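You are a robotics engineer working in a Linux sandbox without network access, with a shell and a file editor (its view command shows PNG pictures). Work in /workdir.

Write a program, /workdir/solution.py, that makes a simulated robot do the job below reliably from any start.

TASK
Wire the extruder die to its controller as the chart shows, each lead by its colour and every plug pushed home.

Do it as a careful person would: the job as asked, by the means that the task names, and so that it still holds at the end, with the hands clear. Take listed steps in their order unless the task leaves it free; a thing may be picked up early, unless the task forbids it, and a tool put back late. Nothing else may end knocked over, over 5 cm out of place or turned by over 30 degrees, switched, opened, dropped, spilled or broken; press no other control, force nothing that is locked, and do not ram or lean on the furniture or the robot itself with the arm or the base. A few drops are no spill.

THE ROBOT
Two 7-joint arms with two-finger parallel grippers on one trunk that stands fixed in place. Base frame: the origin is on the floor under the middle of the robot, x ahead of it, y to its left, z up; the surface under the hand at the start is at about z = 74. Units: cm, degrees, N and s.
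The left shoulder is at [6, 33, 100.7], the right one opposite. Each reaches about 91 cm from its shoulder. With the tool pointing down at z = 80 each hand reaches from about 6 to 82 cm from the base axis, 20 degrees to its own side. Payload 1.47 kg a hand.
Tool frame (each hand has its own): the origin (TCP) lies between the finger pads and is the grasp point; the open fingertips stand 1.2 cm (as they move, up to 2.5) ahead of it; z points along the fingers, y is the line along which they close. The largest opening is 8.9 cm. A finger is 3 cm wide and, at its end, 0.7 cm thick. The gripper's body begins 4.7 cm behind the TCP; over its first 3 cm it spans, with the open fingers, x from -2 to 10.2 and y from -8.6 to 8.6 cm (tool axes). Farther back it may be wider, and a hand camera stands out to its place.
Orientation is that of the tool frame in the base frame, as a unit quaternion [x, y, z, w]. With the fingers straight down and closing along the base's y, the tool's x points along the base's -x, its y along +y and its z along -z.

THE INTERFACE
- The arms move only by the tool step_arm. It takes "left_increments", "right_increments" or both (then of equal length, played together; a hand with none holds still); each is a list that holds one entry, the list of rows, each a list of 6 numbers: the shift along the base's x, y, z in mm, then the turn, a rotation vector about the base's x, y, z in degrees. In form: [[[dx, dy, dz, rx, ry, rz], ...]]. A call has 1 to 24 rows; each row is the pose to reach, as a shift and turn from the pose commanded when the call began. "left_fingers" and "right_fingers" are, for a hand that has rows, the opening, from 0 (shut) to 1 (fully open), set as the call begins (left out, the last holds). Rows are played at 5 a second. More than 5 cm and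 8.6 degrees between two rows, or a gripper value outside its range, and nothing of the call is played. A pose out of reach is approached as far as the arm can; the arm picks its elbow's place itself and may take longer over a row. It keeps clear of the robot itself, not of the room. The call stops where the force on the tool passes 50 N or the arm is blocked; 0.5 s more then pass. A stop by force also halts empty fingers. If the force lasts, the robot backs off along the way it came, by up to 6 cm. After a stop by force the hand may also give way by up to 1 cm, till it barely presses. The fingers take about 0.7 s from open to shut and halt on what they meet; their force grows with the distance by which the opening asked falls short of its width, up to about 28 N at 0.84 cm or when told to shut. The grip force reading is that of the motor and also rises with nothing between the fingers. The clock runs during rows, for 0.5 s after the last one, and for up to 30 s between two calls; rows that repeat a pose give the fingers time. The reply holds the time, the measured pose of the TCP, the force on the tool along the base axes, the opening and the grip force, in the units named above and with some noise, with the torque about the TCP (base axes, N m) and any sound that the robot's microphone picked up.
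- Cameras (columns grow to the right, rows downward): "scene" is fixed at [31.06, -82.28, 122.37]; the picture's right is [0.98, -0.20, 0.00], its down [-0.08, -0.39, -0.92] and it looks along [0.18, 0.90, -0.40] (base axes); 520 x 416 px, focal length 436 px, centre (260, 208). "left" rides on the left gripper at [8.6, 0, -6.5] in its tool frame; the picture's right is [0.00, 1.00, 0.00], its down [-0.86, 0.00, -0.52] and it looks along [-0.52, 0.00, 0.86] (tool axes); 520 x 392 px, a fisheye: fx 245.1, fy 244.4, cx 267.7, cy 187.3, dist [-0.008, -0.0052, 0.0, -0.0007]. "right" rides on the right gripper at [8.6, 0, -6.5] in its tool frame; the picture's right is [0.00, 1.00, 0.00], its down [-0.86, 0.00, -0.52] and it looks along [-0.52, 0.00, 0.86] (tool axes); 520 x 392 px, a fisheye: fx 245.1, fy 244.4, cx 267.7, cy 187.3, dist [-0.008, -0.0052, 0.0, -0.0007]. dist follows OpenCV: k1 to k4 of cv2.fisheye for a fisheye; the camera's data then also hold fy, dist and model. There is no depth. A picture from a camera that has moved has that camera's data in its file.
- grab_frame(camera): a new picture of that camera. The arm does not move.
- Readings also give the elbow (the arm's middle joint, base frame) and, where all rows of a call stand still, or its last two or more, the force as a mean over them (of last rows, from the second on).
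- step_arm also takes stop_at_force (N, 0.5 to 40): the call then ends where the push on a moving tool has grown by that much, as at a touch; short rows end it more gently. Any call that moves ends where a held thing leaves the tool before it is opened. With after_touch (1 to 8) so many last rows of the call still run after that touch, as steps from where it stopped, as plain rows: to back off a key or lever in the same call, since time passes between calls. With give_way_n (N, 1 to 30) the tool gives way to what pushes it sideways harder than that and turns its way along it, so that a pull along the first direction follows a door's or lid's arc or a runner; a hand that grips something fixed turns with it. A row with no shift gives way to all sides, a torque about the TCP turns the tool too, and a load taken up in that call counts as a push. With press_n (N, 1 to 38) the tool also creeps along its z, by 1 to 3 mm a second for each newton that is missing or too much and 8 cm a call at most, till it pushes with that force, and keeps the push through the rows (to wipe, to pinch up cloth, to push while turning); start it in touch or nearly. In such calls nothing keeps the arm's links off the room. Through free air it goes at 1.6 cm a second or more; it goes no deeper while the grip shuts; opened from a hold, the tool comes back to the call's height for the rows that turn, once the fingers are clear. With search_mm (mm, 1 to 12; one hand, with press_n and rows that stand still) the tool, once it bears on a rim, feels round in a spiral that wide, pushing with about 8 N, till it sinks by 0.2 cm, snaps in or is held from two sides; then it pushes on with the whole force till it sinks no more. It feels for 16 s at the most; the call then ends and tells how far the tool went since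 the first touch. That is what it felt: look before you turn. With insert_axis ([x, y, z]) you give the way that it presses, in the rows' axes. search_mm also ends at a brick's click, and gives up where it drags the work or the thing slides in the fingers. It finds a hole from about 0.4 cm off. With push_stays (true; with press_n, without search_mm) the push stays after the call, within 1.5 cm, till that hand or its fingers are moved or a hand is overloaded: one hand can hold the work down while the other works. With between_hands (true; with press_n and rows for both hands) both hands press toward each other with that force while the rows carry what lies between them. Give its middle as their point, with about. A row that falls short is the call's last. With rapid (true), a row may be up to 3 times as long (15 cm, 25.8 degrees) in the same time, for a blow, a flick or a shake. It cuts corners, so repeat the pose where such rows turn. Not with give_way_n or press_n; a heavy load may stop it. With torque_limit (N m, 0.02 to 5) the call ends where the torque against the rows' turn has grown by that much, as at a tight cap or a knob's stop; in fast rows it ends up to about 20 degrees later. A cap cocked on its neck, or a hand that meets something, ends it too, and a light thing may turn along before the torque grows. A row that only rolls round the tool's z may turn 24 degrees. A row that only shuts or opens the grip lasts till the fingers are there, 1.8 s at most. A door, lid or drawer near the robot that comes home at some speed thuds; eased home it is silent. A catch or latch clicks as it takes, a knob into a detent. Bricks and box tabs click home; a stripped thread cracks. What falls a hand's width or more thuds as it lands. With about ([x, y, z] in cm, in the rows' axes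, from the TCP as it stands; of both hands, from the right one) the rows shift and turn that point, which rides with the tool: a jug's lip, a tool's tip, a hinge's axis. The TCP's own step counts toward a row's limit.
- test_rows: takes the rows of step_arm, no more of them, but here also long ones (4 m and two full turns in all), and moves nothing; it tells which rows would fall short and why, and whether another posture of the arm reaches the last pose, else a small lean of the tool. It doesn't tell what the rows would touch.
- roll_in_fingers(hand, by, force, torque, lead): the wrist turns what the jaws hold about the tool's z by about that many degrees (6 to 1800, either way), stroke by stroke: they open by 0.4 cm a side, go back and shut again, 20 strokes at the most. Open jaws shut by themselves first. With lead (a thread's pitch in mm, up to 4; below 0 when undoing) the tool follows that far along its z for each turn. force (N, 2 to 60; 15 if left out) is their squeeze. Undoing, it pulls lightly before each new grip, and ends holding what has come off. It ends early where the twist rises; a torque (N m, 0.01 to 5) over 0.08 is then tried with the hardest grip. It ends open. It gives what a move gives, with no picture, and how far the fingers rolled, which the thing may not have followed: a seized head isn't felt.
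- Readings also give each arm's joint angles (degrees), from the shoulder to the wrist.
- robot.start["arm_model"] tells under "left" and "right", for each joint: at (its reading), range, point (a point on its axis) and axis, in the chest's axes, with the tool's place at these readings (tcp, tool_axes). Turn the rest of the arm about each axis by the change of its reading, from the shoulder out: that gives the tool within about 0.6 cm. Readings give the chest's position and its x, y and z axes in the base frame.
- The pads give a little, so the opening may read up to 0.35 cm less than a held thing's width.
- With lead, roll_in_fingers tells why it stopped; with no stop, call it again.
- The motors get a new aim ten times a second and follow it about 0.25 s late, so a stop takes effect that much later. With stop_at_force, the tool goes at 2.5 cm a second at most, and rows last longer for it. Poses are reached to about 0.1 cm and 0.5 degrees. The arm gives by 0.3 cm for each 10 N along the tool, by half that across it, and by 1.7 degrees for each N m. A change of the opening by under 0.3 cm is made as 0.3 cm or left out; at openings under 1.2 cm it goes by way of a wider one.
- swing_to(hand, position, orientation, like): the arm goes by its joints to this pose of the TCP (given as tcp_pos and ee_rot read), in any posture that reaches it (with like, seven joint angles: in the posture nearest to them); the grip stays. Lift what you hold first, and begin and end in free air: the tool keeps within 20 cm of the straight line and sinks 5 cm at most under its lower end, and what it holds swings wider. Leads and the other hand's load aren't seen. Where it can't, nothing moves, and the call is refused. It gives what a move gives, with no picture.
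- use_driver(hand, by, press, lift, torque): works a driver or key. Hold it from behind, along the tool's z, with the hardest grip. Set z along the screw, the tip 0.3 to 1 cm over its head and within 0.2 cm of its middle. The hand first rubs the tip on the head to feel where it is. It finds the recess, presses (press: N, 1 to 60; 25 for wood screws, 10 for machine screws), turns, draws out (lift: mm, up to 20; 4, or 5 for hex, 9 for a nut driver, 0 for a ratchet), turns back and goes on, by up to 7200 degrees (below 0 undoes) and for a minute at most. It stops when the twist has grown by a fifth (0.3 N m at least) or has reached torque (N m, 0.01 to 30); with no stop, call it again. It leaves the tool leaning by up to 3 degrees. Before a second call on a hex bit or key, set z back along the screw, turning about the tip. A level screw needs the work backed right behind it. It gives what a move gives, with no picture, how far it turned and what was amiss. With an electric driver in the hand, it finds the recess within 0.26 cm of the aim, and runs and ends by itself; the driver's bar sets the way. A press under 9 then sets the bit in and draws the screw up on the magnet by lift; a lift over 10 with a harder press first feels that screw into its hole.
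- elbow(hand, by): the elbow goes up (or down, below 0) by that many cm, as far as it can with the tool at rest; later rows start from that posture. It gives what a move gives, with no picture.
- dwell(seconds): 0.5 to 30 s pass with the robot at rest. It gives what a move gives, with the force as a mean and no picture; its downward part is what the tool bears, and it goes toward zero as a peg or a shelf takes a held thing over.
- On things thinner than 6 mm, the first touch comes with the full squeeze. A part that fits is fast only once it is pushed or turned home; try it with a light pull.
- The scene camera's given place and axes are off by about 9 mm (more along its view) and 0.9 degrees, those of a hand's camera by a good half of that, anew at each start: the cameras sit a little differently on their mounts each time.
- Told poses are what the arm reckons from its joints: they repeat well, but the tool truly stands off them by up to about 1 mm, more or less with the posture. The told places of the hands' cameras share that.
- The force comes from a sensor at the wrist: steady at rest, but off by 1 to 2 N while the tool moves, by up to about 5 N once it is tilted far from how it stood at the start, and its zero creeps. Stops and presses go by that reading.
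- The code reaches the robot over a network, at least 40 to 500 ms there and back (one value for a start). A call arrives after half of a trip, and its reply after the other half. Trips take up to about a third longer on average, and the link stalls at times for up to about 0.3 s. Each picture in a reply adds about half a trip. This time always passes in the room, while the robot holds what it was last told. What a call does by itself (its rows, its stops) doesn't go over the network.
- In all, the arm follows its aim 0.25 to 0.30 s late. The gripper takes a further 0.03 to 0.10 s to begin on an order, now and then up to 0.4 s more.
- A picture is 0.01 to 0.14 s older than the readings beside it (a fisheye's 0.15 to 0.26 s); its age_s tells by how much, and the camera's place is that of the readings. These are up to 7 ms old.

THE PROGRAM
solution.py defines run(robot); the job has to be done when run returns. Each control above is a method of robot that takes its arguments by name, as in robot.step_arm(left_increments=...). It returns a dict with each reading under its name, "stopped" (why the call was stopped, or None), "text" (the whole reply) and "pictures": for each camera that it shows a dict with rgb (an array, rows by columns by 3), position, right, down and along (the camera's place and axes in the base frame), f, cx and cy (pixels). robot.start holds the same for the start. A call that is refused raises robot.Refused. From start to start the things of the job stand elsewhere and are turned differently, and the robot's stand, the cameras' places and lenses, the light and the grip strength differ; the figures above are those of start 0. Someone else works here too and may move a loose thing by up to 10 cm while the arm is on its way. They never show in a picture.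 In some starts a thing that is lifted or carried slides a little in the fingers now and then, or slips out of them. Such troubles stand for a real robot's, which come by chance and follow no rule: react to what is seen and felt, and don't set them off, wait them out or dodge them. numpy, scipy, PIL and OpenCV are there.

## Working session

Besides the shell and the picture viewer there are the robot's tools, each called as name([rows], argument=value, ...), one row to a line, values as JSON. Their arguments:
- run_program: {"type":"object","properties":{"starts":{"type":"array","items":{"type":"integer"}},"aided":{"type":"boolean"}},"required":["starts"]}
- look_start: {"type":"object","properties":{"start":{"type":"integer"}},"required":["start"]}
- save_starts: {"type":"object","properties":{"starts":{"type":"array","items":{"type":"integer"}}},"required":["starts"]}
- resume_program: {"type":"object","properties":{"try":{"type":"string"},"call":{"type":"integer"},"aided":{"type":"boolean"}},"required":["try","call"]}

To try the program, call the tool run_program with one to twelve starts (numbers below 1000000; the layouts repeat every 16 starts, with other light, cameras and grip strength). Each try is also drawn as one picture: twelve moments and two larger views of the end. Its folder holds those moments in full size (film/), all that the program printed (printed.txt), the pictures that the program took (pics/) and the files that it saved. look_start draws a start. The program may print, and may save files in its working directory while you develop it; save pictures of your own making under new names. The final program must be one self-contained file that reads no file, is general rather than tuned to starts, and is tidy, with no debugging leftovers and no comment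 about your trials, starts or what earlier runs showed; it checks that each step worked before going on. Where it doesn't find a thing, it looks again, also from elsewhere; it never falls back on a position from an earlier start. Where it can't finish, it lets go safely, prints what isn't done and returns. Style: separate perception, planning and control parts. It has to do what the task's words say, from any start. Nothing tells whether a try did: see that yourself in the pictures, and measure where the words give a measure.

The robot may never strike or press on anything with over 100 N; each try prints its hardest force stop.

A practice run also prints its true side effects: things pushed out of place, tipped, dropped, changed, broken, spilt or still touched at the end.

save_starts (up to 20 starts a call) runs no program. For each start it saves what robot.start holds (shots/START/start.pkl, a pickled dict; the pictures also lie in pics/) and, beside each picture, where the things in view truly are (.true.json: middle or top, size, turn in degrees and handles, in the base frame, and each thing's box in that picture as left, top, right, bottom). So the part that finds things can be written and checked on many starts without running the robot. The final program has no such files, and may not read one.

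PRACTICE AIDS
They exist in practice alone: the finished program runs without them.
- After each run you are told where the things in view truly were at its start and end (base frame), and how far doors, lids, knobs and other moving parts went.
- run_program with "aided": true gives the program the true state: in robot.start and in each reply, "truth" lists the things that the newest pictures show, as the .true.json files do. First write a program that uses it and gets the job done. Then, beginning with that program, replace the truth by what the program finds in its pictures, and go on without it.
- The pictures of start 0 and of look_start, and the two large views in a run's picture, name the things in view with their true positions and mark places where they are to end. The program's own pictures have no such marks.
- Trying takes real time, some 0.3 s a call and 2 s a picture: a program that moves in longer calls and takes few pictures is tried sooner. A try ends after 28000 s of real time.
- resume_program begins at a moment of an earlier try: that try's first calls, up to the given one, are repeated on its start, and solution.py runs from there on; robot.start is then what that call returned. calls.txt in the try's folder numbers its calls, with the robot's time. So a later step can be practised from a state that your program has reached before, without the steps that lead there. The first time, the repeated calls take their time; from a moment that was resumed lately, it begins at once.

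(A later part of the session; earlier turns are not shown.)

```bash
cd /workdir && cat src/g_job.py
```

```text
# ----------------------------------------------------------------------------
# Control: the job
# ----------------------------------------------------------------------------
MOST_ATTEMPTS = 36


@dataclass(eq=False)
class Station:
    """One box, with the arm that serves it."""
    arm: Arm
    panel: Panel = None
    name: str = "box"
    labels: list = None
    label_strip: np.ndarray = None
    hole_areas: list = None
    sockets: dict = field(default_factory=dict)         # colour: socket
    seated: set = field(default_factory=set)            # colours
    setbacks: dict = field(default_factory=lambda: dict.fromkeys(COLOURS, 0))
    moves: dict = field(default_factory=lambda: dict.fromkeys(COLOURS, 0))
    overview: Sight = None

    def home_of(self, colour):
        return seated_plug(self.panel, self.sockets[colour], colour)

    def arch(self, colour, points):
        return under_arch(self.panel, self.sockets[colour], self.arm.outward, points)

    def follow_box(self, view, tolerance):
        """Bring the panel's place up to date; returns how far its sockets have moved."""
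        panel, likeness = track_panel(view, self.panel, self.label_strip)
        moved = distance(panel.at(SOCKET_OFFSETS), self.panel.at(SOCKET_OFFSETS)).max()
        if likeness < 0.7 or moved < tolerance:
            return 0.0
        self.panel = panel
        return moved


@dataclass(eq=False)
class Choice:
    """A plug that is wanted at a box, with the way to get hold of it."""
    station: Station
    plug: Plug
    grip: Grip
    makes_way: bool = False     # it is only to be moved from where other leads will lie


class Wiring:
    def __init__(self, robot):
        self.stations = [Station(Arm(robot, side)) for side in ("left", "right")]
        self.failed_grips = []
        self.phantoms = []

    def other(self, station):
        return self.stations[1 - self.stations.index(station)]

    def boxes(self):
        return [block for station in self.stations if station.panel for block in station.panel.housing()]

    def open_ends(self):
        return [(station, colour) for station in self.stations for colour in COLOURS if colour not in station.seated]

    def sight(self, arm, view=None):
        """What the hand's camera shows of the bench."""
        covers = gripper_blocks(arm.pose, arm.gap) + self.boxes()
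        for station in self.stations:
            covers += [station.home_of(colour).block() for colour in station.seated]
            covers += hand_blocks(station.arm.pose, station.arm.gap) if station.arm is not arm else []
        return Sight(view or arm.look().remounted(arm.mount), covers)

    def make_room(self, station, place):
        """Send the other hand aside if it is near a place where this one is to work."""
        idle = self.other(station).arm
        spare = (idle.pose.at[1] - place[1]) * idle.outward - 32.0
        if spare < 0:
            idle.travel(idle.pose.shifted([0.0, (2.0 - spare) * idle.outward, 0.0]), self.boxes())

    # --- getting to know the work place ---

    def find_boxes(self):
        found = []
        for x, shift in ((58, 0), (69, 0), (62, 14), (62, -14), (48, 0), (78, 0)):
            for station in self.stations:
                guess = Panel(np.array([x, 6.0 + shift + 17 * station.arm.outward, BENCH_Z + SOCKET_HEIGHT]), 0.0)
                pose = facing(guess, 15.0, 22.0, 18.0)
                self.make_room(station, pose.at)
                station.arm.travel(pose, [], OPEN_GAP)
                found += find_panels(station.arm.look(), BENCH_Z)
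            panels = [panel for _, panel in distinct_panels(found)[:2]]
            if len(panels) == 2:
                for station, panel in zip(self.stations, sorted(panels, key=lambda panel: -panel.middle[1])):
                    station.panel = panel
                return
        raise Setback("the die and the controller weren't both found")

    def overlook(self, station, shift=(0.0, 0.0), tolerance=0.3):
        """Take an overview of the bench before a box, and follow the box if it has been moved."""
        arm = station.arm
        for _ in range(3):
            place = station.panel.middle + [shift[0] - 16.0, (9.0 + shift[1]) * arm.outward, -SOCKET_HEIGHT]
            pose = overlooking(place, 33.0)
            self.make_room(station, pose.at)
            if distance(arm.pose.at, pose.at) > 0.5 or arm.gap < OPEN_GAP - 1.0:
                arm.travel(pose, self.boxes(), OPEN_GAP)
            view = arm.look().remounted(arm.mount)
            if station.label_strip is None or any(shift) or station.follow_box(view, tolerance) < 2.0:
                break
        station.overview = self.sight(arm, view)

    def feel_bench(self, station):
        """Touch a bare place, to know the bench's height as this arm reckons it."""
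        arm = station.arm
        spot = clear_spot(station.overview, BENCH_Z, station.panel.at(-8.0 * arm.outward, 0.0, 14.0), self.boxes())
        above, below = (fingers_round(spot, 0.0, LEAN, 0.0, 1.4, BENCH_Z + height) for height in (1.5, -1.5))
        arm.go([above.shifted(12 * UP), above], gap=1.4)
        for _ in range(3):
            if arm.feel_toward(below, 3.0, 0.2) < 0.2:
                raise Setback("the bench wasn't felt")
            touched = arm.fingertip_height()
            if abs(touched - arm.bench_z) < 0.2:
                break
            arm.bench_z = touched
            arm.go([arm.pose.shifted(0.5 * UP)])
        arm.bench_z = touched
        arm.go([above.shifted(8 * UP)])

    def measure_panel(self, station):
        """Fit the panel's place and the camera's mount to views from several sides; read the labels."""
        arm, views, holes = station.arm, [], []
        stances = ((14, 14, 18, 0), (6, 10, 26, 0), (7, 7, 12, -15), (5, 5, 14, 15), (8, 8, 12, 50))
        for back, up, lean, turn in stances:
            pose = facing(station.panel, back, up, lean, turn * arm.outward)
            pose = made_clear(pose, OPEN_GAP, self.boxes(), -station.panel.inward)
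            arm.follow(route(arm.pose, pose, OPEN_GAP, self.boxes(), arm.outward), arm.FAST, OPEN_GAP)
            views.append(arm.look())
            panel = station.panel
            if len(holes) < 4:
                seen = [other for _, other in find_panels(views[-1], arm.bench_z)
                        if distance(other.middle, panel.middle) < 12]
                panel = seen[0] if seen else panel
                eye = views[-1].pose.at
                panel = replace(panel, middle=eye + (panel.middle - eye) * (eye[2] - arm.bench_z - SOCKET_HEIGHT)
                                / (eye[2] - panel.middle[2]))
            station.panel, arm.mount, holes = fit_panel(views, panel, arm.mount, True)
        if len(holes) < 15 or len({socket for _, socket, _ in holes}) < SOCKETS:
            raise Setback(f"the sockets on the {arm.side} weren't made out")
        station.hole_areas = [np.median([area for _, k, area in holes if k == socket]) for socket in range(SOCKETS)]
        station.labels = read_labels(views[1].remounted(arm.mount), station.panel)
        station.label_strip = label_strip(views[0].remounted(arm.mount), station.panel)

    def read_wiring(self):
        """Read the chart, and match its two columns of names with the labels on the boxes."""
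        station = self.stations[1]
        middle = np.mean([each.panel.middle for each in self.stations], axis=0)
        for aside, ahead, lean in ((-6, -2, 46), (-20, 0, 46), (8, 0, 46), (-6, -10, 55), (-6, 6, 42)):
            pose = Pose(middle + [ahead, aside, 35.0], tool_axes(0.0, lean))
            self.make_room(station, pose.at)
            station.arm.travel(pose, self.boxes(), OPEN_GAP)
            chart = read_chart(station.arm.look().remounted(station.arm.mount))
            if chart is None:
                continue
            readings = [[match_sockets({colour: chart[colour][column] for colour in COLOURS}, each.labels, each.hole_areas)
                         for column in (0, 1)] for each in self.stations]
            columns = max(((0, 1), (1, 0)), key=lambda pair: sum(readings[k][pair[k]].merit for k in (0, 1)))
            chosen = [readings[k][columns[k]] for k in (0, 1)]
            if min(reading.lead for reading in chosen) > 0.08:
                for each, reading, column in zip(self.stations, chosen, columns):
                    each.name, each.sockets = ("die", "controller")[column], reading.sockets
                return
        raise Setback("the chart couldn't be read")

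    def prepare(self):
        self.find_boxes()
        for station in self.stations:
            self.overlook(station)
            self.make_room(station, station.panel.middle)
            retried(self.feel_bench, station)
            retried(self.measure_panel, station)
            self.overlook(station, tolerance=1.0)
            station.label_strip = label_strip(station.overview.view, station.panel)
        self.read_wiring()

    # --- choosing the next plug ---

    def loose_plugs(self):
        """The plugs in the two overviews, each with the sight that shows it best."""
        found = [(plug, station.overview, match - distance(plug.middle, station.overview.view.pose.at) / 100)
                 for station in self.stations for plug, match in find_plugs(station.overview, station.arm.bench_z)]
        farthest = max(station.panel.middle[0] for station in self.stations) + 12.0
        plugs = []
        for plug, sight, _ in sorted(found, key=lambda entry: -entry[2]):
            known = self.phantoms + [other for other, _ in plugs]
            if plug.middle[0] < farthest and not any(plug.is_same(other) for other in known):
                plugs.append((plug, sight))
        return plugs

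    def plug_for(self, station, colour, plugs):
        """Which of the loose plugs is the end of a lead that goes to this box, or None."""
        ends = [entry for entry in plugs if entry[0].colour == colour][:2]
        outward = station.arm.outward
        if ends and colour in self.other(station).seated:
            return ends[0]
        if len(ends) == 2:
            return max(ends, key=lambda entry: entry[0].middle[1] * outward)
        halfway = np.mean([each.panel.middle[1] for each in self.stations])
        if ends and (ends[0][0].pose.to_world([25.0, 0.0, 0.0])[1] - halfway) * outward > 0:
            return ends[0]
        return None

    def grip_for(self, station, plug, sight, plugs):
        others = [other for other in plugs if not plug.is_same(other)]
        others += [each.home_of(colour) for each in self.stations for colour in each.seated]
        near = [other for other in others if distance(other.middle, plug.middle) < 22]
        arm = station.arm
        panels = [each.panel for each in self.stations]
        return choose_grip(sight, plug, arm.bench_z, panels, near, arm.outward, self.failed_grips)

    def wanted_plugs(self):
        """The loose plugs that are still wanted, looked for from elsewhere too if none can be gripped."""
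        for shift in ((0, 0), (-12, 4), (8, 14), (0, -14), (-4, 24)):
            for station in self.stations:
                self.overlook(station, shift)
            plugs = self.loose_plugs()
            ends = [(station, self.plug_for(station, colour, plugs)) for station, colour in self.open_ends()]
            wanted = [Choice(station, end[0], self.grip_for(station, *end, [plug for plug, _ in plugs]))
                      for station, end in ends if end]
            if any(choice.grip for choice in wanted):
                return wanted
        raise Setback("no plug that is still wanted was found within reach")

    def next_choice(self):
        """The plug to deal with next: first those that plugged leads would come to lie over."""
        def exposure(choice):
            return max(station.arch(colour, choice.plug.middle) for station in self.stations for colour in COLOURS)

        def urgency(choice):
            station, colour = choice.station, choice.plug.colour
            return exposure(choice) + 4.0 * (colour in self.other(station).seated) - 5.0 * max(0, station.setbacks[colour] - 1)

        def buried_by(choice):
            return [other for other in wanted if other.plug.colour != choice.plug.colour
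                    and choice.station.arch(choice.plug.colour, other.plug.middle) > 0]

        wanted = self.wanted_plugs()
        ranked = sorted((choice for choice in wanted if choice.grip), key=urgency, reverse=True)
        first = ranked[0]
        for choice in [first] + [choice for choice in ranked if exposure(choice) > 0]:
            if choice.grip.kind != "exact" or not buried_by(choice):
                return choice
        for other in sorted(buried_by(first), key=exposure):
            if other.grip and other.station.moves[other.plug.colour] < 3:
                return replace(other, makes_way=True)
        return min(ranked, key=lambda choice: len(buried_by(choice)))

    # --- handling a plug ---

    def look_closely(self, station, plug, grip):
        """Look straight down on a plug, following it if it has moved; returns it and a grip on it."""
        arm = station.arm
        for _ in range(3):
            yaw = grip.kind == "hook" and 90.0 * arm.outward or tool_yaw(grip.tool)
            pose = looking_down((plug.middle + grip.place) / 2, yaw, 19.5 + 0.6 * distance(plug.middle, grip.place))
            arm.travel(made_clear(pose, 2.9, self.boxes(), -station.panel.inward), self.boxes(), 2.9)
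            sight = self.sight(arm)
            plugs = [other for other, _ in find_plugs(sight, arm.bench_z)]
            same = [other for other in plugs if other.colour == plug.colour and distance(other.middle, plug.middle) < 15]
            refitted, match = fit_plug([sight], plug)
            if not same and match < 0.5:
                self.phantoms.append(plug)
                raise Setback(f"the {plug.colour} plug isn't where it was seen")
            expected, plug = plug, min(same, key=lambda other: distance(other.middle, plug.middle), default=refitted)
            grip = self.grip_for(station, plug, sight, plugs)
            if grip is None:
                raise Setback(f"there is no room to grip the {plug.colour} plug")
            if distance(plug.middle, expected.middle) < 3.0:
                break
        return plug, grip

    def descend(self, arm, plug, grip):
        """Go down to a grip, slowly where a box is near."""
        is_tight = min(clearance(tool, grip.gap, self.boxes()) for tool in way_in(grip)) < 1.3
        high, low = (grip.tool.shifted(-back * grip.tool.axes[:, 2]) for back in (9.0, 8.5 if is_tight else 1.6))
        arm.go([*route(arm.pose, high, arm.gap, self.boxes(), arm.outward), low], 2.5, grip.gap)
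        if arm.feel_toward(grip.tool, 4.0, 0.5 if is_tight else 0.3) > 0.3:
            self.failed_grips.append(grip)
            raise Setback(f"something is under the fingers at the {plug.colour} plug")

    def hook_away(self, arm, plug, grip):
        """Draw a lead away from a box with the shut fingers."""
        self.descend(arm, plug, grip)
        self.failed_grips.append(grip)
        away = -heading(tool_yaw(grip.tool))
        arm.feel_toward(grip.tool.shifted((4.0 + distance(grip.place, plug.middle) / 4) * away), 6.0, 0.5)
        arm.go([arm.pose.shifted(-0.5 * away), arm.pose.shifted(9.0 * UP)], 1.5)

    def take(self, arm, plug, grip):
        self.descend(arm, plug, grip)
        arm.set_fingers(0.0, sink=(grip.gap - grip.width) / 2 * abs(grip.tool.axes[2, 1]))
        if abs(arm.gap - grip.width) > (0.15 if grip.kind == "exact" else 0.75) or arm.gap < 0.15:
            self.failed_grips.append(grip)
            raise Setback(f"the fingers closed to {arm.gap:.2f} cm at the {plug.colour} plug")
        arm.held = arm.pose.inverse().carrying(plug.pose)
        if grip.kind == "exact":
            arm.held = Pose(arm.held.at * [1, 0, 1], arm.pose.axes.T @ attitude(tool_yaw(arm.pose)))

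    def carry(self, arm, goal, rise):
        """Lift what the hand holds and bring it down to the goal from rise above it."""
        width = arm.gap
        over = goal.shifted(rise * UP)
        lifted = arm.pose.shifted(-max(2.5, over.at[2] - arm.pose.at[2]) * arm.pose.axes[:, 2])
        stopped = arm.follow([lifted, *route(lifted, over, width, self.boxes(), arm.outward), goal], arm.CARRYING)
        if arm.gap < width - 0.25:
            arm.held = None
            raise Setback("the plug slipped out of the fingers")
        if stopped:
            raise Setback(f"the {arm.side} hand was stopped with the plug: {stopped}")

    def lay_aside(self, station, colour, makes_way=False):
        """Lay the plug that the hand holds on a bare part of the bench that no plugged lead arches over."""
        arm, other = station.arm, self.other(station)
        arches = [(each, name) for each in self.stations for name in (COLOURS if makes_way else each.seated)
                  if name != colour]

        def drawback(points):
            buried = np.max([each.arch(name, points) + 2.0 for each, name in arches] + [0.0 * points[..., 0]], axis=0)
            taut = distance(points, other.home_of(colour).middle) - (LEAD_LENGTH - 8.0)
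            return 0.5 * np.sqrt(buried) + np.maximum(0.0, taut) * (colour in other.seated)

        station.moves[colour] += 1
        spot = clear_spot(station.overview, arm.bench_z, arm.pose.to_world(arm.held.at), self.boxes(), colour, drawback)
        down = laying_pose(arm.pose, arm.gap, arm.held, spot, arm.outward, arm.bench_z + 0.1)
        down = made_clear(down, arm.gap + 1.1, self.boxes(), -station.panel.inward)
        self.make_room(station, down.at)
        self.carry(arm, down.shifted(1.2 * UP), 5.5 if any(each.seated for each in self.stations) else 2.5)
        arm.feel_toward(down, 3.0)
        self.let_go(arm)

    def let_go(self, arm):
        arm.set_fingers(max(arm.gap, min(arm.gap + 1.0, 2.9)))
        arm.held = None
        arm.follow([arm.pose.shifted(-9.0 * arm.pose.axes[:, 2])], 1.5)

    def is_fast(self, arm, inward):
        """Whether the held plug stays in its socket under a light pull."""
        start = arm.pose.at
        for _ in range(2):
            arm.feel_toward(arm.pose.shifted(-0.6 * inward), 3.0, 0.06)
            if arm.force @ inward > 1.5:
                break
        return (start - arm.pose.at) @ inward < 0.2

    def push_home(self, station, colour):
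        """Feel the held plug into its socket and push it past the catch; returns whether it is fast.

        The push is one of limited length, so that a box that gives way to it can't go far.
        """
        arm, inward = station.arm, station.panel.inward
        tip = arm.pose.carrying(arm.held).to_world([BODY_LENGTH / 2 + PLUG_TYPES[colour].pin, 0.0, 0.0])
        reply = arm.step([arm.pose] * 3, press_n=9.0, search_mm=5.0, insert_axis=inward.tolist(),
                         about=(tip - arm.pose.at).tolist())
        short = (station.home_of(colour).middle - arm.pose.to_world(arm.held.at)) @ inward
        if not reply["stopped"] and short > CATCH_DEPTH + 0.2:
            return False
        for _ in range(2):
            if heard("snap", reply):
                return True
            reply = arm.step([arm.pose.shifted(depth * inward) for depth in (0.3, 0.6, 0.8, 1.0, 1.0, 1.0, 0.6, CATCH_DEPTH)])
        return heard("snap", reply) or self.is_fast(arm, inward)

    def plug_in(self, station, colour):
        arm, inward = station.arm, station.panel.inward
        home = station.home_of(colour).pose.carrying(arm.held.inverse())
        before = home.shifted(-(PLUG_TYPES[colour].pin + 0.3) * inward)
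        self.make_room(station, home.at)
        self.carry(arm, before.shifted(-2.0 * inward), 2.5)
        arm.feel_toward(before, 5.0)
        self.finish_plug(station, colour)

    def finish_plug(self, station, colour):
        arm = station.arm
        if not self.push_home(station, colour):
            arm.go([arm.pose.shifted(-4.0 * station.panel.inward)], 1.0)
            raise Setback(f"the {colour} plug didn't go into the {station.name}")
        station.seated.add(colour)
        self.let_go(arm)

    def deal_with(self, station, plug, grip, makes_way):
        """Plug a plug in or, where that can't be done yet, move it."""
        self.make_room(station, plug.middle)
        plug, grip = self.look_closely(station, plug, grip)
        if grip.kind == "hook":
            self.hook_away(station.arm, plug, grip)
            return
        self.take(station.arm, plug, grip)
        if grip.kind == "exact" and not makes_way:
            self.plug_in(station, plug.colour)
        else:
            self.lay_aside(station, plug.colour, makes_way)

    def reseat(self, station, plug):
        """Push home a plug that stands out of its socket."""
        self.take(station.arm, plug, exact_grip(plug, plug.kind.width + 1.0))
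        self.finish_plug(station, plug.colour)

    def attempt(self, action, station, plug, *arguments):
        """Do something with a plug; after a setback lay it down and lift the hand clear."""
        arm = station.arm
        try:
            action(station, plug, *arguments)
            self.phantoms.clear()
            return
        except Setback as setback:
            print(f"Trying again: {setback}.")
            station.setbacks[plug.colour] += 1
        try:
            if arm.held is not None:
                self.lay_aside(station, plug.colour)
        except Setback as setback:
            print(f"While the {plug.colour} plug was laid down, {setback}.")
        if arm.held is not None or arm.fingertip_height() < arm.bench_z + 8.0:
            self.let_go(arm)

    # --- the job as a whole ---

    def inspect(self, station):
        """Look whether the plugs in a box are still home, and push home again any that isn't."""
        arm = station.arm
        pose = made_clear(facing(station.panel, 3.0, 11.0, 8.0), OPEN_GAP, self.boxes(), -station.panel.inward)
        self.make_room(station, pose.at)
        arm.travel(pose, self.boxes(), OPEN_GAP)
        view = arm.look().remounted(arm.mount)
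        station.follow_box(view, 1.0)
        sight = Sight(view, gripper_blocks(arm.pose, arm.gap))
        outs = {colour: standing_out(sight, station.home_of(colour)) for colour in sorted(station.seated)}
        usual = np.clip(np.median([out for out in outs.values() if out is not None] or [0.0]), -0.25, 0.25)
        for colour, out in outs.items():
            if out is None or out > usual + 0.6 * CATCH_DEPTH:
                station.seated.remove(colour)
                home = station.home_of(colour)
                if find_hole(view, station.panel, station.sockets[colour], 0.3) is None:
                    self.attempt(self.reseat, station, replace(home, middle=home.pose.to_world([-(out or 0.0), 0, 0])))

    def wire(self):
        """Plug in one end after another, till all ten have been seen to be home."""
        arms = [station.arm for station in self.stations]
        for _ in range(MOST_ATTEMPTS):
            if not self.open_ends() or any(arm.heard_pop for arm in arms):
                for station in self.stations:
                    station.arm.heard_pop = False
                for station in self.stations:
                    self.inspect(station)
            if self.open_ends():
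                choice = self.next_choice()
                self.attempt(self.deal_with, choice.station, choice.plug, choice.grip, choice.makes_way)
            elif not any(arm.heard_pop for arm in arms):
                return

    def withdraw(self):
        for station in self.stations:
            self.overlook(station)


def retried(action, *arguments, tries=3):
    for tries_left in reversed(range(tries)):
        try:
            return action(*arguments)
        except Setback as setback:
            if not tries_left:
                raise
            print(f"Trying again: {setback}.")


def run(robot):
    job = Wiring(robot)
    try:
        job.prepare()
        job.wire()
        job.withdraw()
    except Setback as setback:
        print(f"Stopping: {setback}.")
    for station, colour in job.open_ends():
        print(f"Not done: the {colour} lead isn't plugged into the {station.name} on the {station.arm.side}.")
```

```bash
cd /workdir && cat src/e_plan.py src/b_panel.py
```

```text
# ----------------------------------------------------------------------------
# Planning
# ----------------------------------------------------------------------------
LEAN = 14.0                 # keeps the gripper's body off the box while plugging in
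GRIP_SETBACK = 0.5          # of the fingertips' middle behind the middle of the plug's body
OPEN_GAP = 8.88
CAMERA_IN_HAND = np.array([8.6, 0.0, -6.5])
INWARD_TURN, OUTWARD_TURN = 35.0, 185.0     # what the wrist allows, from facing ahead


@functools.lru_cache(maxsize=None)
def hand_surface(gap):
    blocks = hand_blocks(Pose(np.zeros(3), np.eye(3)), gap)
    return np.concatenate([block.surface(0.5) for block in blocks[:2]] + [block.surface(1.2) for block in blocks[2:]])


def clearance(tool, gap, obstacles):
    points = tool.to_world(hand_surface(round(float(gap), 1)))
    return min((block.distance(points).min() for block in obstacles), default=np.inf)


def made_clear(tool, gap, obstacles, way, margin=1.2):
    """The pose, shifted the given way as far as it takes to clear the obstacles."""
    for _ in range(40):
        if clearance(tool, gap, obstacles) >= margin:
            break
        tool = tool.shifted(way)
    return tool


def outward_yaw(yaw, outward):
    """A heading counted toward the hand's own side, in the range that its wrist turns through."""
    return wrap(yaw * outward - 90) + 90


def tool_yaw(tool):
    return yaw_of(tool.axes[:, 1]) - 90


def route(start, goal, gap, obstacles, outward, lift=0.0):
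    """Waypoints from start to goal that keep the hand off the boxes; lift raises those between."""
    turn = outward * (outward_yaw(tool_yaw(goal), outward) - outward_yaw(tool_yaw(start), outward))
    margin = min(1.5, *(clearance(end, gap, obstacles) - 0.2 for end in (start, goal)))
    for back, up in ((0, 0), (3, 0), (6, 0), (3, 6), (10, 3), (6, 14), (16, 6), (8, 28)):
        aside = np.array([-back, 0.0, up + lift])
        first, last = start.shifted(aside), goal.shifted(aside)
        between = [first, last] if aside.any() else []
        if abs(turn) > 140:
            halfway = Pose((first.at + last.at) / 2, attitude(turn / 2) @ start.axes)
            between.insert(len(between) // 2, halfway)
        if all(clearance(pose, gap, obstacles) >= margin for pose in poses_along([start, *between, goal], 2.0, 10.0)):
            break
    return [*between, goal]


def facing(panel, back, up, lean, turn=0.0, right=0.0):
    """A pose from which the hand's camera sees a panel."""
    return Pose(panel.at(right, up, back), tool_axes(panel.yaw + turn, lean))


def overlooking(place, height):
    """A pose from which the hand's camera sees the bench all round a place on it."""
    return Pose(place + [7.0, 0.0, height], tool_axes(0.0, -13.0))


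def looking_down(place, yaw, height):
    """A pose with the hand's camera at a height straight above a place."""
    axes = tool_axes(yaw, -20.0)
    return Pose(place + height * UP - axes @ CAMERA_IN_HAND, axes)


@dataclass(frozen=True)
class Grip:
    """A way to get hold of a lead.

    Only from an "exact" one can the plug be plugged in. The others serve to move it: by its
    "body", by its "cable", or with the shut fingers as a "hook" behind the cable.
    """
    kind: str
    tool: Pose
    gap: float              # of the fingers on the way in
    width: float            # of what they take
    cost: float = 0.0

    @property
    def place(self):
        return self.tool.to_world([0.0, 0.0, fingertip_reach(self.gap)])


def fingers_round(place, yaw, lean, roll, gap, lowest):
    """The tool's pose with the fingertips on both sides of a place and down to a height."""
    axes = tool_axes(yaw, lean, roll)
    tool = Pose(place - axes[:, 2] * fingertip_reach(gap), axes)
    slide = attitude(yaw, 0.0, roll)[:, 2]
    return tool.shifted(slide * (lowest - lowest_point(tool, gap)) / slide[2])


def exact_grip(plug, gap):
    """The grip that leaves a plug's front free and leans away from its socket."""
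    place = plug.middle - GRIP_SETBACK * heading(plug.yaw)
    tool = fingers_round(place, plug.yaw, LEAN, 0.0, gap, plug.middle[2] - BODY_HEIGHT / 2 + 0.12)
    return Grip("exact", tool, gap, plug.kind.width)


def clutter(sight, colour, grip, level):
    """The area of other leads, or of unseen bench, that the closing fingers sweep."""
    reach = grip.gap / 2 + 0.85
    x, y = grid(steps(-1.6, 1.6, 0.1), steps(-reach, reach, 0.1))
    points = grip.tool.to_world(np.stack([x, y, np.full_like(x, fingertip_reach(grip.gap))], axis=-1))
    points[..., 2] = level
    foreign = np.maximum(ramp(sight.others(colour), 0.3, 0.7), 0.3 * (1 - sight.bench))
    return sight.view.sample(foreign.astype(np.float32), points, 0.3).sum() * 0.01


def crossed_by(sight, plug, along):
    """The area of other leads that lie over a plug's body within a finger's width of a place on it."""
    x, y = grid(steps(max(along - 1.6, -2.2), min(along + 1.6, 1.3), 0.1), steps(-0.4, 0.4, 0.1))
    top = plug.pose.to_world(np.stack([x, y, np.where(x < -1.4, 0.3, 0.6)], axis=-1))
    return sight.view.sample(ramp(sight.others(plug.colour), 0.3, 0.7), top).sum() * 0.01


def exact_grips(sight, plug, bench_z):
    for cost, play in ((0.0, 1.3), (0.1, 0.8)):
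        grip = exact_grip(plug, plug.kind.width + play)
        if clutter(sight, plug.colour, grip, bench_z + 0.3) < 0.12:
            yield replace(grip, cost=cost)


def body_grips(sight, plug, bench_z):
    """Upright grips on a plug's body, ones above the cables beside it, and ones tilted away from a box."""
    postures = ((0, 0.12), (0, 0.52), (-10, 0.05), (10, 0.05), (-16, 0.05), (16, 0.05))
    for (roll, lowest), along, turn in itertools.product(postures, (0.0, -0.9, 0.9, -1.7, 1.7), (0, 180)):
        gap = plug.kind.width + (0.7 if roll else 1.1)
        tool = fingers_round(plug.pose.to_world([along, 0.0, 0.0]), plug.yaw + turn, 0.0, roll, gap, bench_z + lowest)
        grip = Grip("body", tool, gap, plug.kind.width)
        swept = clutter(sight, plug.colour, grip, bench_z + 0.3) * (0.15 if lowest > 0.2 else 0.7)
        effort = 1.0 + (roll / 24) ** 2 + turn / 900 + lowest + abs(along) / 4
        yield replace(grip, cost=effort + swept + 4 * crossed_by(sight, plug, along))


def cable_grips(sight, plug, bench_z, panel):
    """Grips on the cable behind a plug, and hooks between it and a panel that it lies too near to."""
    is_near = min(block.distance(plug.middle) for block in panel.housing()) < 6.0
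    for on_cable in trace_cable(sight, plug, bench_z)[1::2]:
        back = distance(on_cable.at, plug.middle)
        grips = [Grip("cable", fingers_round(on_cable.at, yaw_of(on_cable.axes[:, 0]) + turn, 0.0, 0.0, 1.8, bench_z),
                      1.8, 2 * CABLE_RADIUS, 2.0 + back / 10) for turn in (0, 180) if back > 4.0]
        if is_near:
            tool = fingers_round(on_cable.at + 1.9 * panel.inward, panel.yaw, LEAN, 0.0, 0.0, bench_z + 0.05)
            grips.append(Grip("hook", tool, 0.0, 0.0, 2.0 + back / 10))
        for grip in grips:
            yield replace(grip, cost=grip.cost + clutter(sight, plug.colour, grip, bench_z + 0.3))


def way_in(grip):
    """Poses on the way down to a grip, the grip's own first."""
    return [grip.tool.shifted(-back * grip.tool.axes[:, 2]) for back in (0.0, 3.0, 6.0, 9.0)]


def choose_grip(sight, plug, bench_z, panels, other_plugs, outward, failed):
    """The best grip on a plug that the hand can reach, or None; failed lists grips to be shunned."""
    boxes = [block for panel in panels for block in panel.housing()]

    def is_free(grip):
        yaw = outward_yaw(tool_yaw(grip.tool), outward)
        return (-INWARD_TURN <= yaw <= (150.0 if grip.kind == "exact" else OUTWARD_TURN)
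                and all(clearance(tool, grip.gap, boxes) > 0.3 for tool in way_in(grip))
                and clearance(grip.tool, grip.gap, [other.block() for other in other_plugs]) > 0.1)

    def burdened(grip):
        repeats = sum(old.kind == grip.kind and distance(old.place, grip.place) < 0.8 for old in failed)
        return replace(grip, cost=grip.cost + 1.5 * repeats)

    def best_of(*grips):
        return next(filter(is_free, sorted(map(burdened, grips), key=lambda grip: grip.cost)), None)

    exact = list(exact_grips(sight, plug, bench_z))
    best = best_of(*exact)
    if best is None or best.cost > 1.0:
        nearest = min(panels, key=lambda panel: distance(panel.middle, plug.middle))
        best = best_of(*exact, *body_grips(sight, plug, bench_z), *cable_grips(sight, plug, bench_z, nearest))
    return best


def under_arch(panel, socket, outward, points):
    """How far points lie inside the part of the bench that a lead from this socket arches over."""
    local = Pose(panel.socket(socket), attitude(panel.yaw)).to_local(points)
    out, inboard = -local[..., 0], -local[..., 1] * outward
    return np.min([inboard + 4.5, 30.0 - inboard, 14.0 + np.clip(inboard, 0.0, 9.0) - out], axis=0)


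def clear_spot(sight, bench_z, near, boxes, own_colour=None, drawback=None):
    """A place with bare bench round it and close to near; drawback rates places further."""
    cell = 0.25
    x, y = grid(near[0] + steps(-28, 28, cell), near[1] + steps(-28, 28, cell))
    points = np.stack([x, y, np.full_like(x, bench_z)], axis=-1)
    taken = np.maximum(sight.others(own_colour), 1 - sight.bench)
    free = sight.view.sample(cv2.dilate(taken, disc(1)), points, 1.0) < 0.3
    room = cv2.distanceTransform(free.astype(np.uint8), cv2.DIST_L2, 5) * cell
    off_boxes = np.min([block.distance(points) for block in boxes], axis=0)
    merit = np.minimum(room, 3.6) - 0.07 * distance(points, near) - np.maximum(0.0, 9.0 - off_boxes)
    if drawback:
        merit -= drawback(points)
    return points.reshape(-1, 3)[merit.argmax()]


def laying_pose(tool, gap, held, spot, outward, lowest):
    """Where the hand has to go for the plug that it holds to lie on a spot, turned for an exact grip."""
    plug = tool.carrying(held)
    plug_yaw, hand_yaw = (outward_yaw(yaw, outward) for yaw in (yaw_of(plug.axes[:, 0]), tool_yaw(tool)))
    turn = np.clip(plug_yaw, -5.0, 120.0) - plug_yaw
    turn = np.clip(hand_yaw + turn, -INWARD_TURN, OUTWARD_TURN) - hand_yaw
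    turned = Pose(tool.at, attitude(outward * turn) @ tool.axes)
    shift = spot - turned.to_world(held.at)
    if np.linalg.norm(held.at) > 4.5:
        turned, shift = tool, (spot - plug.at) * 1.4
    return turned.shifted([*shift[:2], lowest - lowest_point(turned, gap)])


def seated_plug(panel, socket, colour):
    return Plug(colour, panel.socket(socket) - BODY_LENGTH / 2 * panel.inward, panel.yaw)



# ----------------------------------------------------------------------------
# Perception: the socket panels
# ----------------------------------------------------------------------------
SOCKET_OFFSETS = (np.arange(SOCKETS) - (SOCKETS - 1) / 2) * SOCKET_PITCH


@dataclass(frozen=True)
class Panel:
    """A box's upright front: its middle socket, and the heading into the box."""
    middle: np.ndarray
    yaw: float

    @property
    def inward(self):
        return heading(self.yaw)

    def at(self, right, up=0.0, out=0.0):
        """Points by their place on the panel, as seen from the front."""
        right, up, out = (np.asarray(v, float)[..., None] for v in (right, up, out))
        return self.middle + right * heading(self.yaw - 90) + up * UP - out * self.inward

    def socket(self, index):
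        return self.at(SOCKET_OFFSETS[index])

    def housing(self):
        """Blocks that hold either kind of box."""
        return [Block(Pose(self.middle, attitude(self.yaw)), (setback, -BOX_WIDTH / 2, -SOCKET_HEIGHT),
                      (BOX_DEPTH, BOX_WIDTH / 2, height - SOCKET_HEIGHT))
                for setback, height in ((0.0, BOX_HEIGHT), (TOP_SETBACK, TOP_HEIGHT))]


def dark_spots(view):
    """Pixels of small round spots that are darker than their surroundings."""
    log_grey = np.log(view.grey + 8.0)
    roundness = np.zeros_like(log_grey)
    for sigma in (1.2, 2.0):
        smooth = blur(log_grey, sigma)
        xx, yy, xy = (cv2.Sobel(smooth, -1, *order) / 4 for order in ((2, 0), (0, 2), (1, 1)))
        weaker_bend = (xx + yy) / 2 - np.hypot((xx - yy) / 2, xy)
        roundness = np.maximum(roundness, weaker_bend * sigma ** 2)
    peaks = (roundness == cv2.dilate(roundness, disc(3))) & (roundness > 0.011) & (blur(view.grey, 4.0) > 25)
    return np.argwhere(peaks)[:, ::-1]


def panel_likeness(view, panel):
    """How clearly the view shows a row of holes with labels above and a blank face below."""
    right, up = grid(steps(-10, 10, 0.125), steps(-3.0, 2.6, 0.125))
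    face = blur(view.sample(view.grey, panel.at(right, up)), 1.0)
    shade = blur(np.median(face[up[:, 0] < 0.7], axis=0)[None], 8.0)
    darkness = 1 - face / (shade + 1.0)
    aside = np.abs(right[..., None] - SOCKET_OFFSETS)
    blank = (up < -1.1) | ((up < 0.5) & (aside.min(axis=2) > 1.2))
    detail = darkness - blur(darkness, 5.0)
    holes = sorted(detail[(aside[..., k] < 0.35) & (np.abs(up) < 0.35)].max() for k in range(SOCKETS))
    labels = darkness[(aside.min(axis=2) < 0.8) & (up > 1.3)].mean()
    if labels < 0.04:
        return 0.0
    return (holes[0] + holes[1]) / 2 / (detail[blank].std() + 0.004)


def find_panels(view, bench_z):
    """The panels in a view, as (likeness, panel), best first."""
    eye = view.pose.at
    spots = view.on_level(dark_spots(view), bench_z + SOCKET_HEIGHT)
    spots = spots[np.linalg.norm(spots - eye, axis=1) < 65]
    if len(spots) < SOCKETS:
        return []
    tree = cKDTree(spots)
    found = []
    span = SOCKET_OFFSETS[-1] - SOCKET_OFFSETS[0]
    for i, j in tree.query_pairs(span * 1.15):
        left, right = sorted((spots[i], spots[j]), key=lambda spot: -spot[1])
        across = right - left
        yaw = yaw_of(across) + 90
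        scale = span / np.linalg.norm(across)
        if abs(scale - 1) * (eye[2] - left[2]) > 2.0 or abs(yaw) > 45:
            continue
        misses = tree.query(left + np.outer([0.25, 0.5, 0.75], across))[0]
        if np.sort(misses)[1] < 0.45:
            panel = Panel(eye + ((left + right) / 2 - eye) * scale, yaw)
            found.append((panel_likeness(view, panel), panel))
    return distinct_panels(found)


def distinct_panels(found):
    kept = []
    for likeness, panel in sorted(found, key=lambda entry: -entry[0]):
        if likeness > 4.0 and all(np.linalg.norm(panel.middle - other.middle) > 18 for _, other in kept):
            kept.append((likeness, panel))
    return kept


def find_hole(view, panel, index, within):
    """The pixel and the area of a socket's mouth near its expected place, or None."""
    cell = 0.05
    right, up = grid(steps(-1.9, 1.9, cell), steps(-1.6, 1.6, cell))
    patch = blur(view.sample(view.grey, panel.at(right + SOCKET_OFFSETS[index], up)), 1.5)
    shade = blur(cv2.morphologyEx(patch, cv2.MORPH_CLOSE, np.ones((25, 25))), 6.0)
    darkness = 1 - patch / (shade + 1e-3)
    darkness -= np.median(darkness)
    blobs, count = ndimage.label(darkness > 0.13)
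    best = None
    for blob in (blobs == k + 1 for k in range(count)):
        depth = darkness[blob].max()
        core = blob & (darkness > depth / 2)
        size = np.array([np.ptp(right[core]), np.ptp(up[core])])
        if depth < 0.18 or size.min() < 0.2 or size[0] > 1.7 or size[1] > 1.1:
            continue
        around = cv2.dilate(core.astype(np.uint8), disc(9)).astype(bool)
        ring = around & ~cv2.dilate(core.astype(np.uint8), disc(6)).astype(bool)
        if patch[ring].min() < 0.78 * patch[ring].max() or patch[ring].min() < 25:
            continue
        weight = np.clip(darkness - depth / 4, 0, None) * around
        spot = np.array([(weight * right).sum(), (weight * up).sum()]) / weight.sum()
        if np.linalg.norm(spot) < within:
            within = np.linalg.norm(spot)
            best = view.project(panel.at(spot[0] + SOCKET_OFFSETS[index], spot[1])), core.sum() * cell ** 2
    return best


def fit_panel(views, panel, mount, refit_mount):
    """Fit a panel's place, and if asked the camera's mount, to the holes in the views.

    Returns the panel, the mount and the holes that agree, as (view, socket, area).
    """
    def unpack(x):
        return Panel(np.array([x[0], x[1], panel.middle[2]]), x[2]), x[3:] if refit_mount else mount

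    def errors(x, holes):
        fitted, fitted_mount = unpack(x)
        seen = [view.remounted(fitted_mount).project(fitted.at(SOCKET_OFFSETS)) for view in views]
        pixels = [seen[v][k] - pixel for v, k, (pixel, _) in holes]
        return np.concatenate(pixels + [(x - first) * stiffness])

    first = np.array([*panel.middle[:2], panel.yaw, *(mount if refit_mount else ())])
    stiffness = np.array([0.05, 0.05, 0.05] + [0.3] * (len(first) - 3))
    x, holes = first, []
    for within in (1.2, 0.7, 0.3):
        fitted, fitted_mount = unpack(x)
        holes = [(v, k, find_hole(view.remounted(fitted_mount), fitted, k, within))
                 for v, view in enumerate(views) for k in range(SOCKETS)]
        holes = [hole for hole in holes if hole[2] is not None]
        x = least_squares(errors, x, args=(holes,), loss="soft_l1", f_scale=0.5).x
    misses = np.linalg.norm(errors(x, holes)[:2 * len(holes)].reshape(-1, 2), axis=1)
    return (*unpack(x), [(v, k, area) for (v, k, (_, area)), miss in zip(holes, misses) if miss < 1.5])



def label_strip(view, panel, reach=10.4):
    """The band of a panel that its labels stand in, squared up and freed of shading."""
    right, up = grid(steps(-reach, reach, 0.2), steps(0.8, 3.4, 0.2))
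    face = np.log(blur(view.sample(view.grey, panel.at(right, up)), 1.3) + 8.0)
    return face - cv2.blur(face, (21, 1))


def track_panel(view, panel, strip):
    """Where a panel with this label strip stands now, and how well it matches there, up to 1."""
    def moved(start, x):
        return Panel(start.at(x[0], 0.0, x[1]), start.yaw + 5.0 * x[2])

    def likeness(candidate, slide=0.0):
        return cv2.matchTemplate(label_strip(view, candidate, 10.4 + slide), strip, cv2.TM_CCOEFF_NORMED)[0]

    def refined(start):
        fit = minimize(lambda x: -likeness(moved(start, x))[0], np.zeros(3), method="Nelder-Mead",
                       options={"initial_simplex": np.eye(4, 3) * 0.25, "xatol": 0.01, "fatol": 0.01})
        return moved(start, fit.x), -fit.fun

    nearby = refined(panel)
    if nearby[1] > 0.8:
        return nearby
    guesses = (moved(panel, (0.0, out, turn)) for out in steps(-12, 12, 0.3) for turn in steps(-6, 6, 0.5))
    guess = max(guesses, key=lambda candidate: likeness(candidate, 12.0).max())
    return refined(moved(guess, (0.2 * likeness(guess, 12.0).argmax() - 12.0, 0.0, 0.0)))
```

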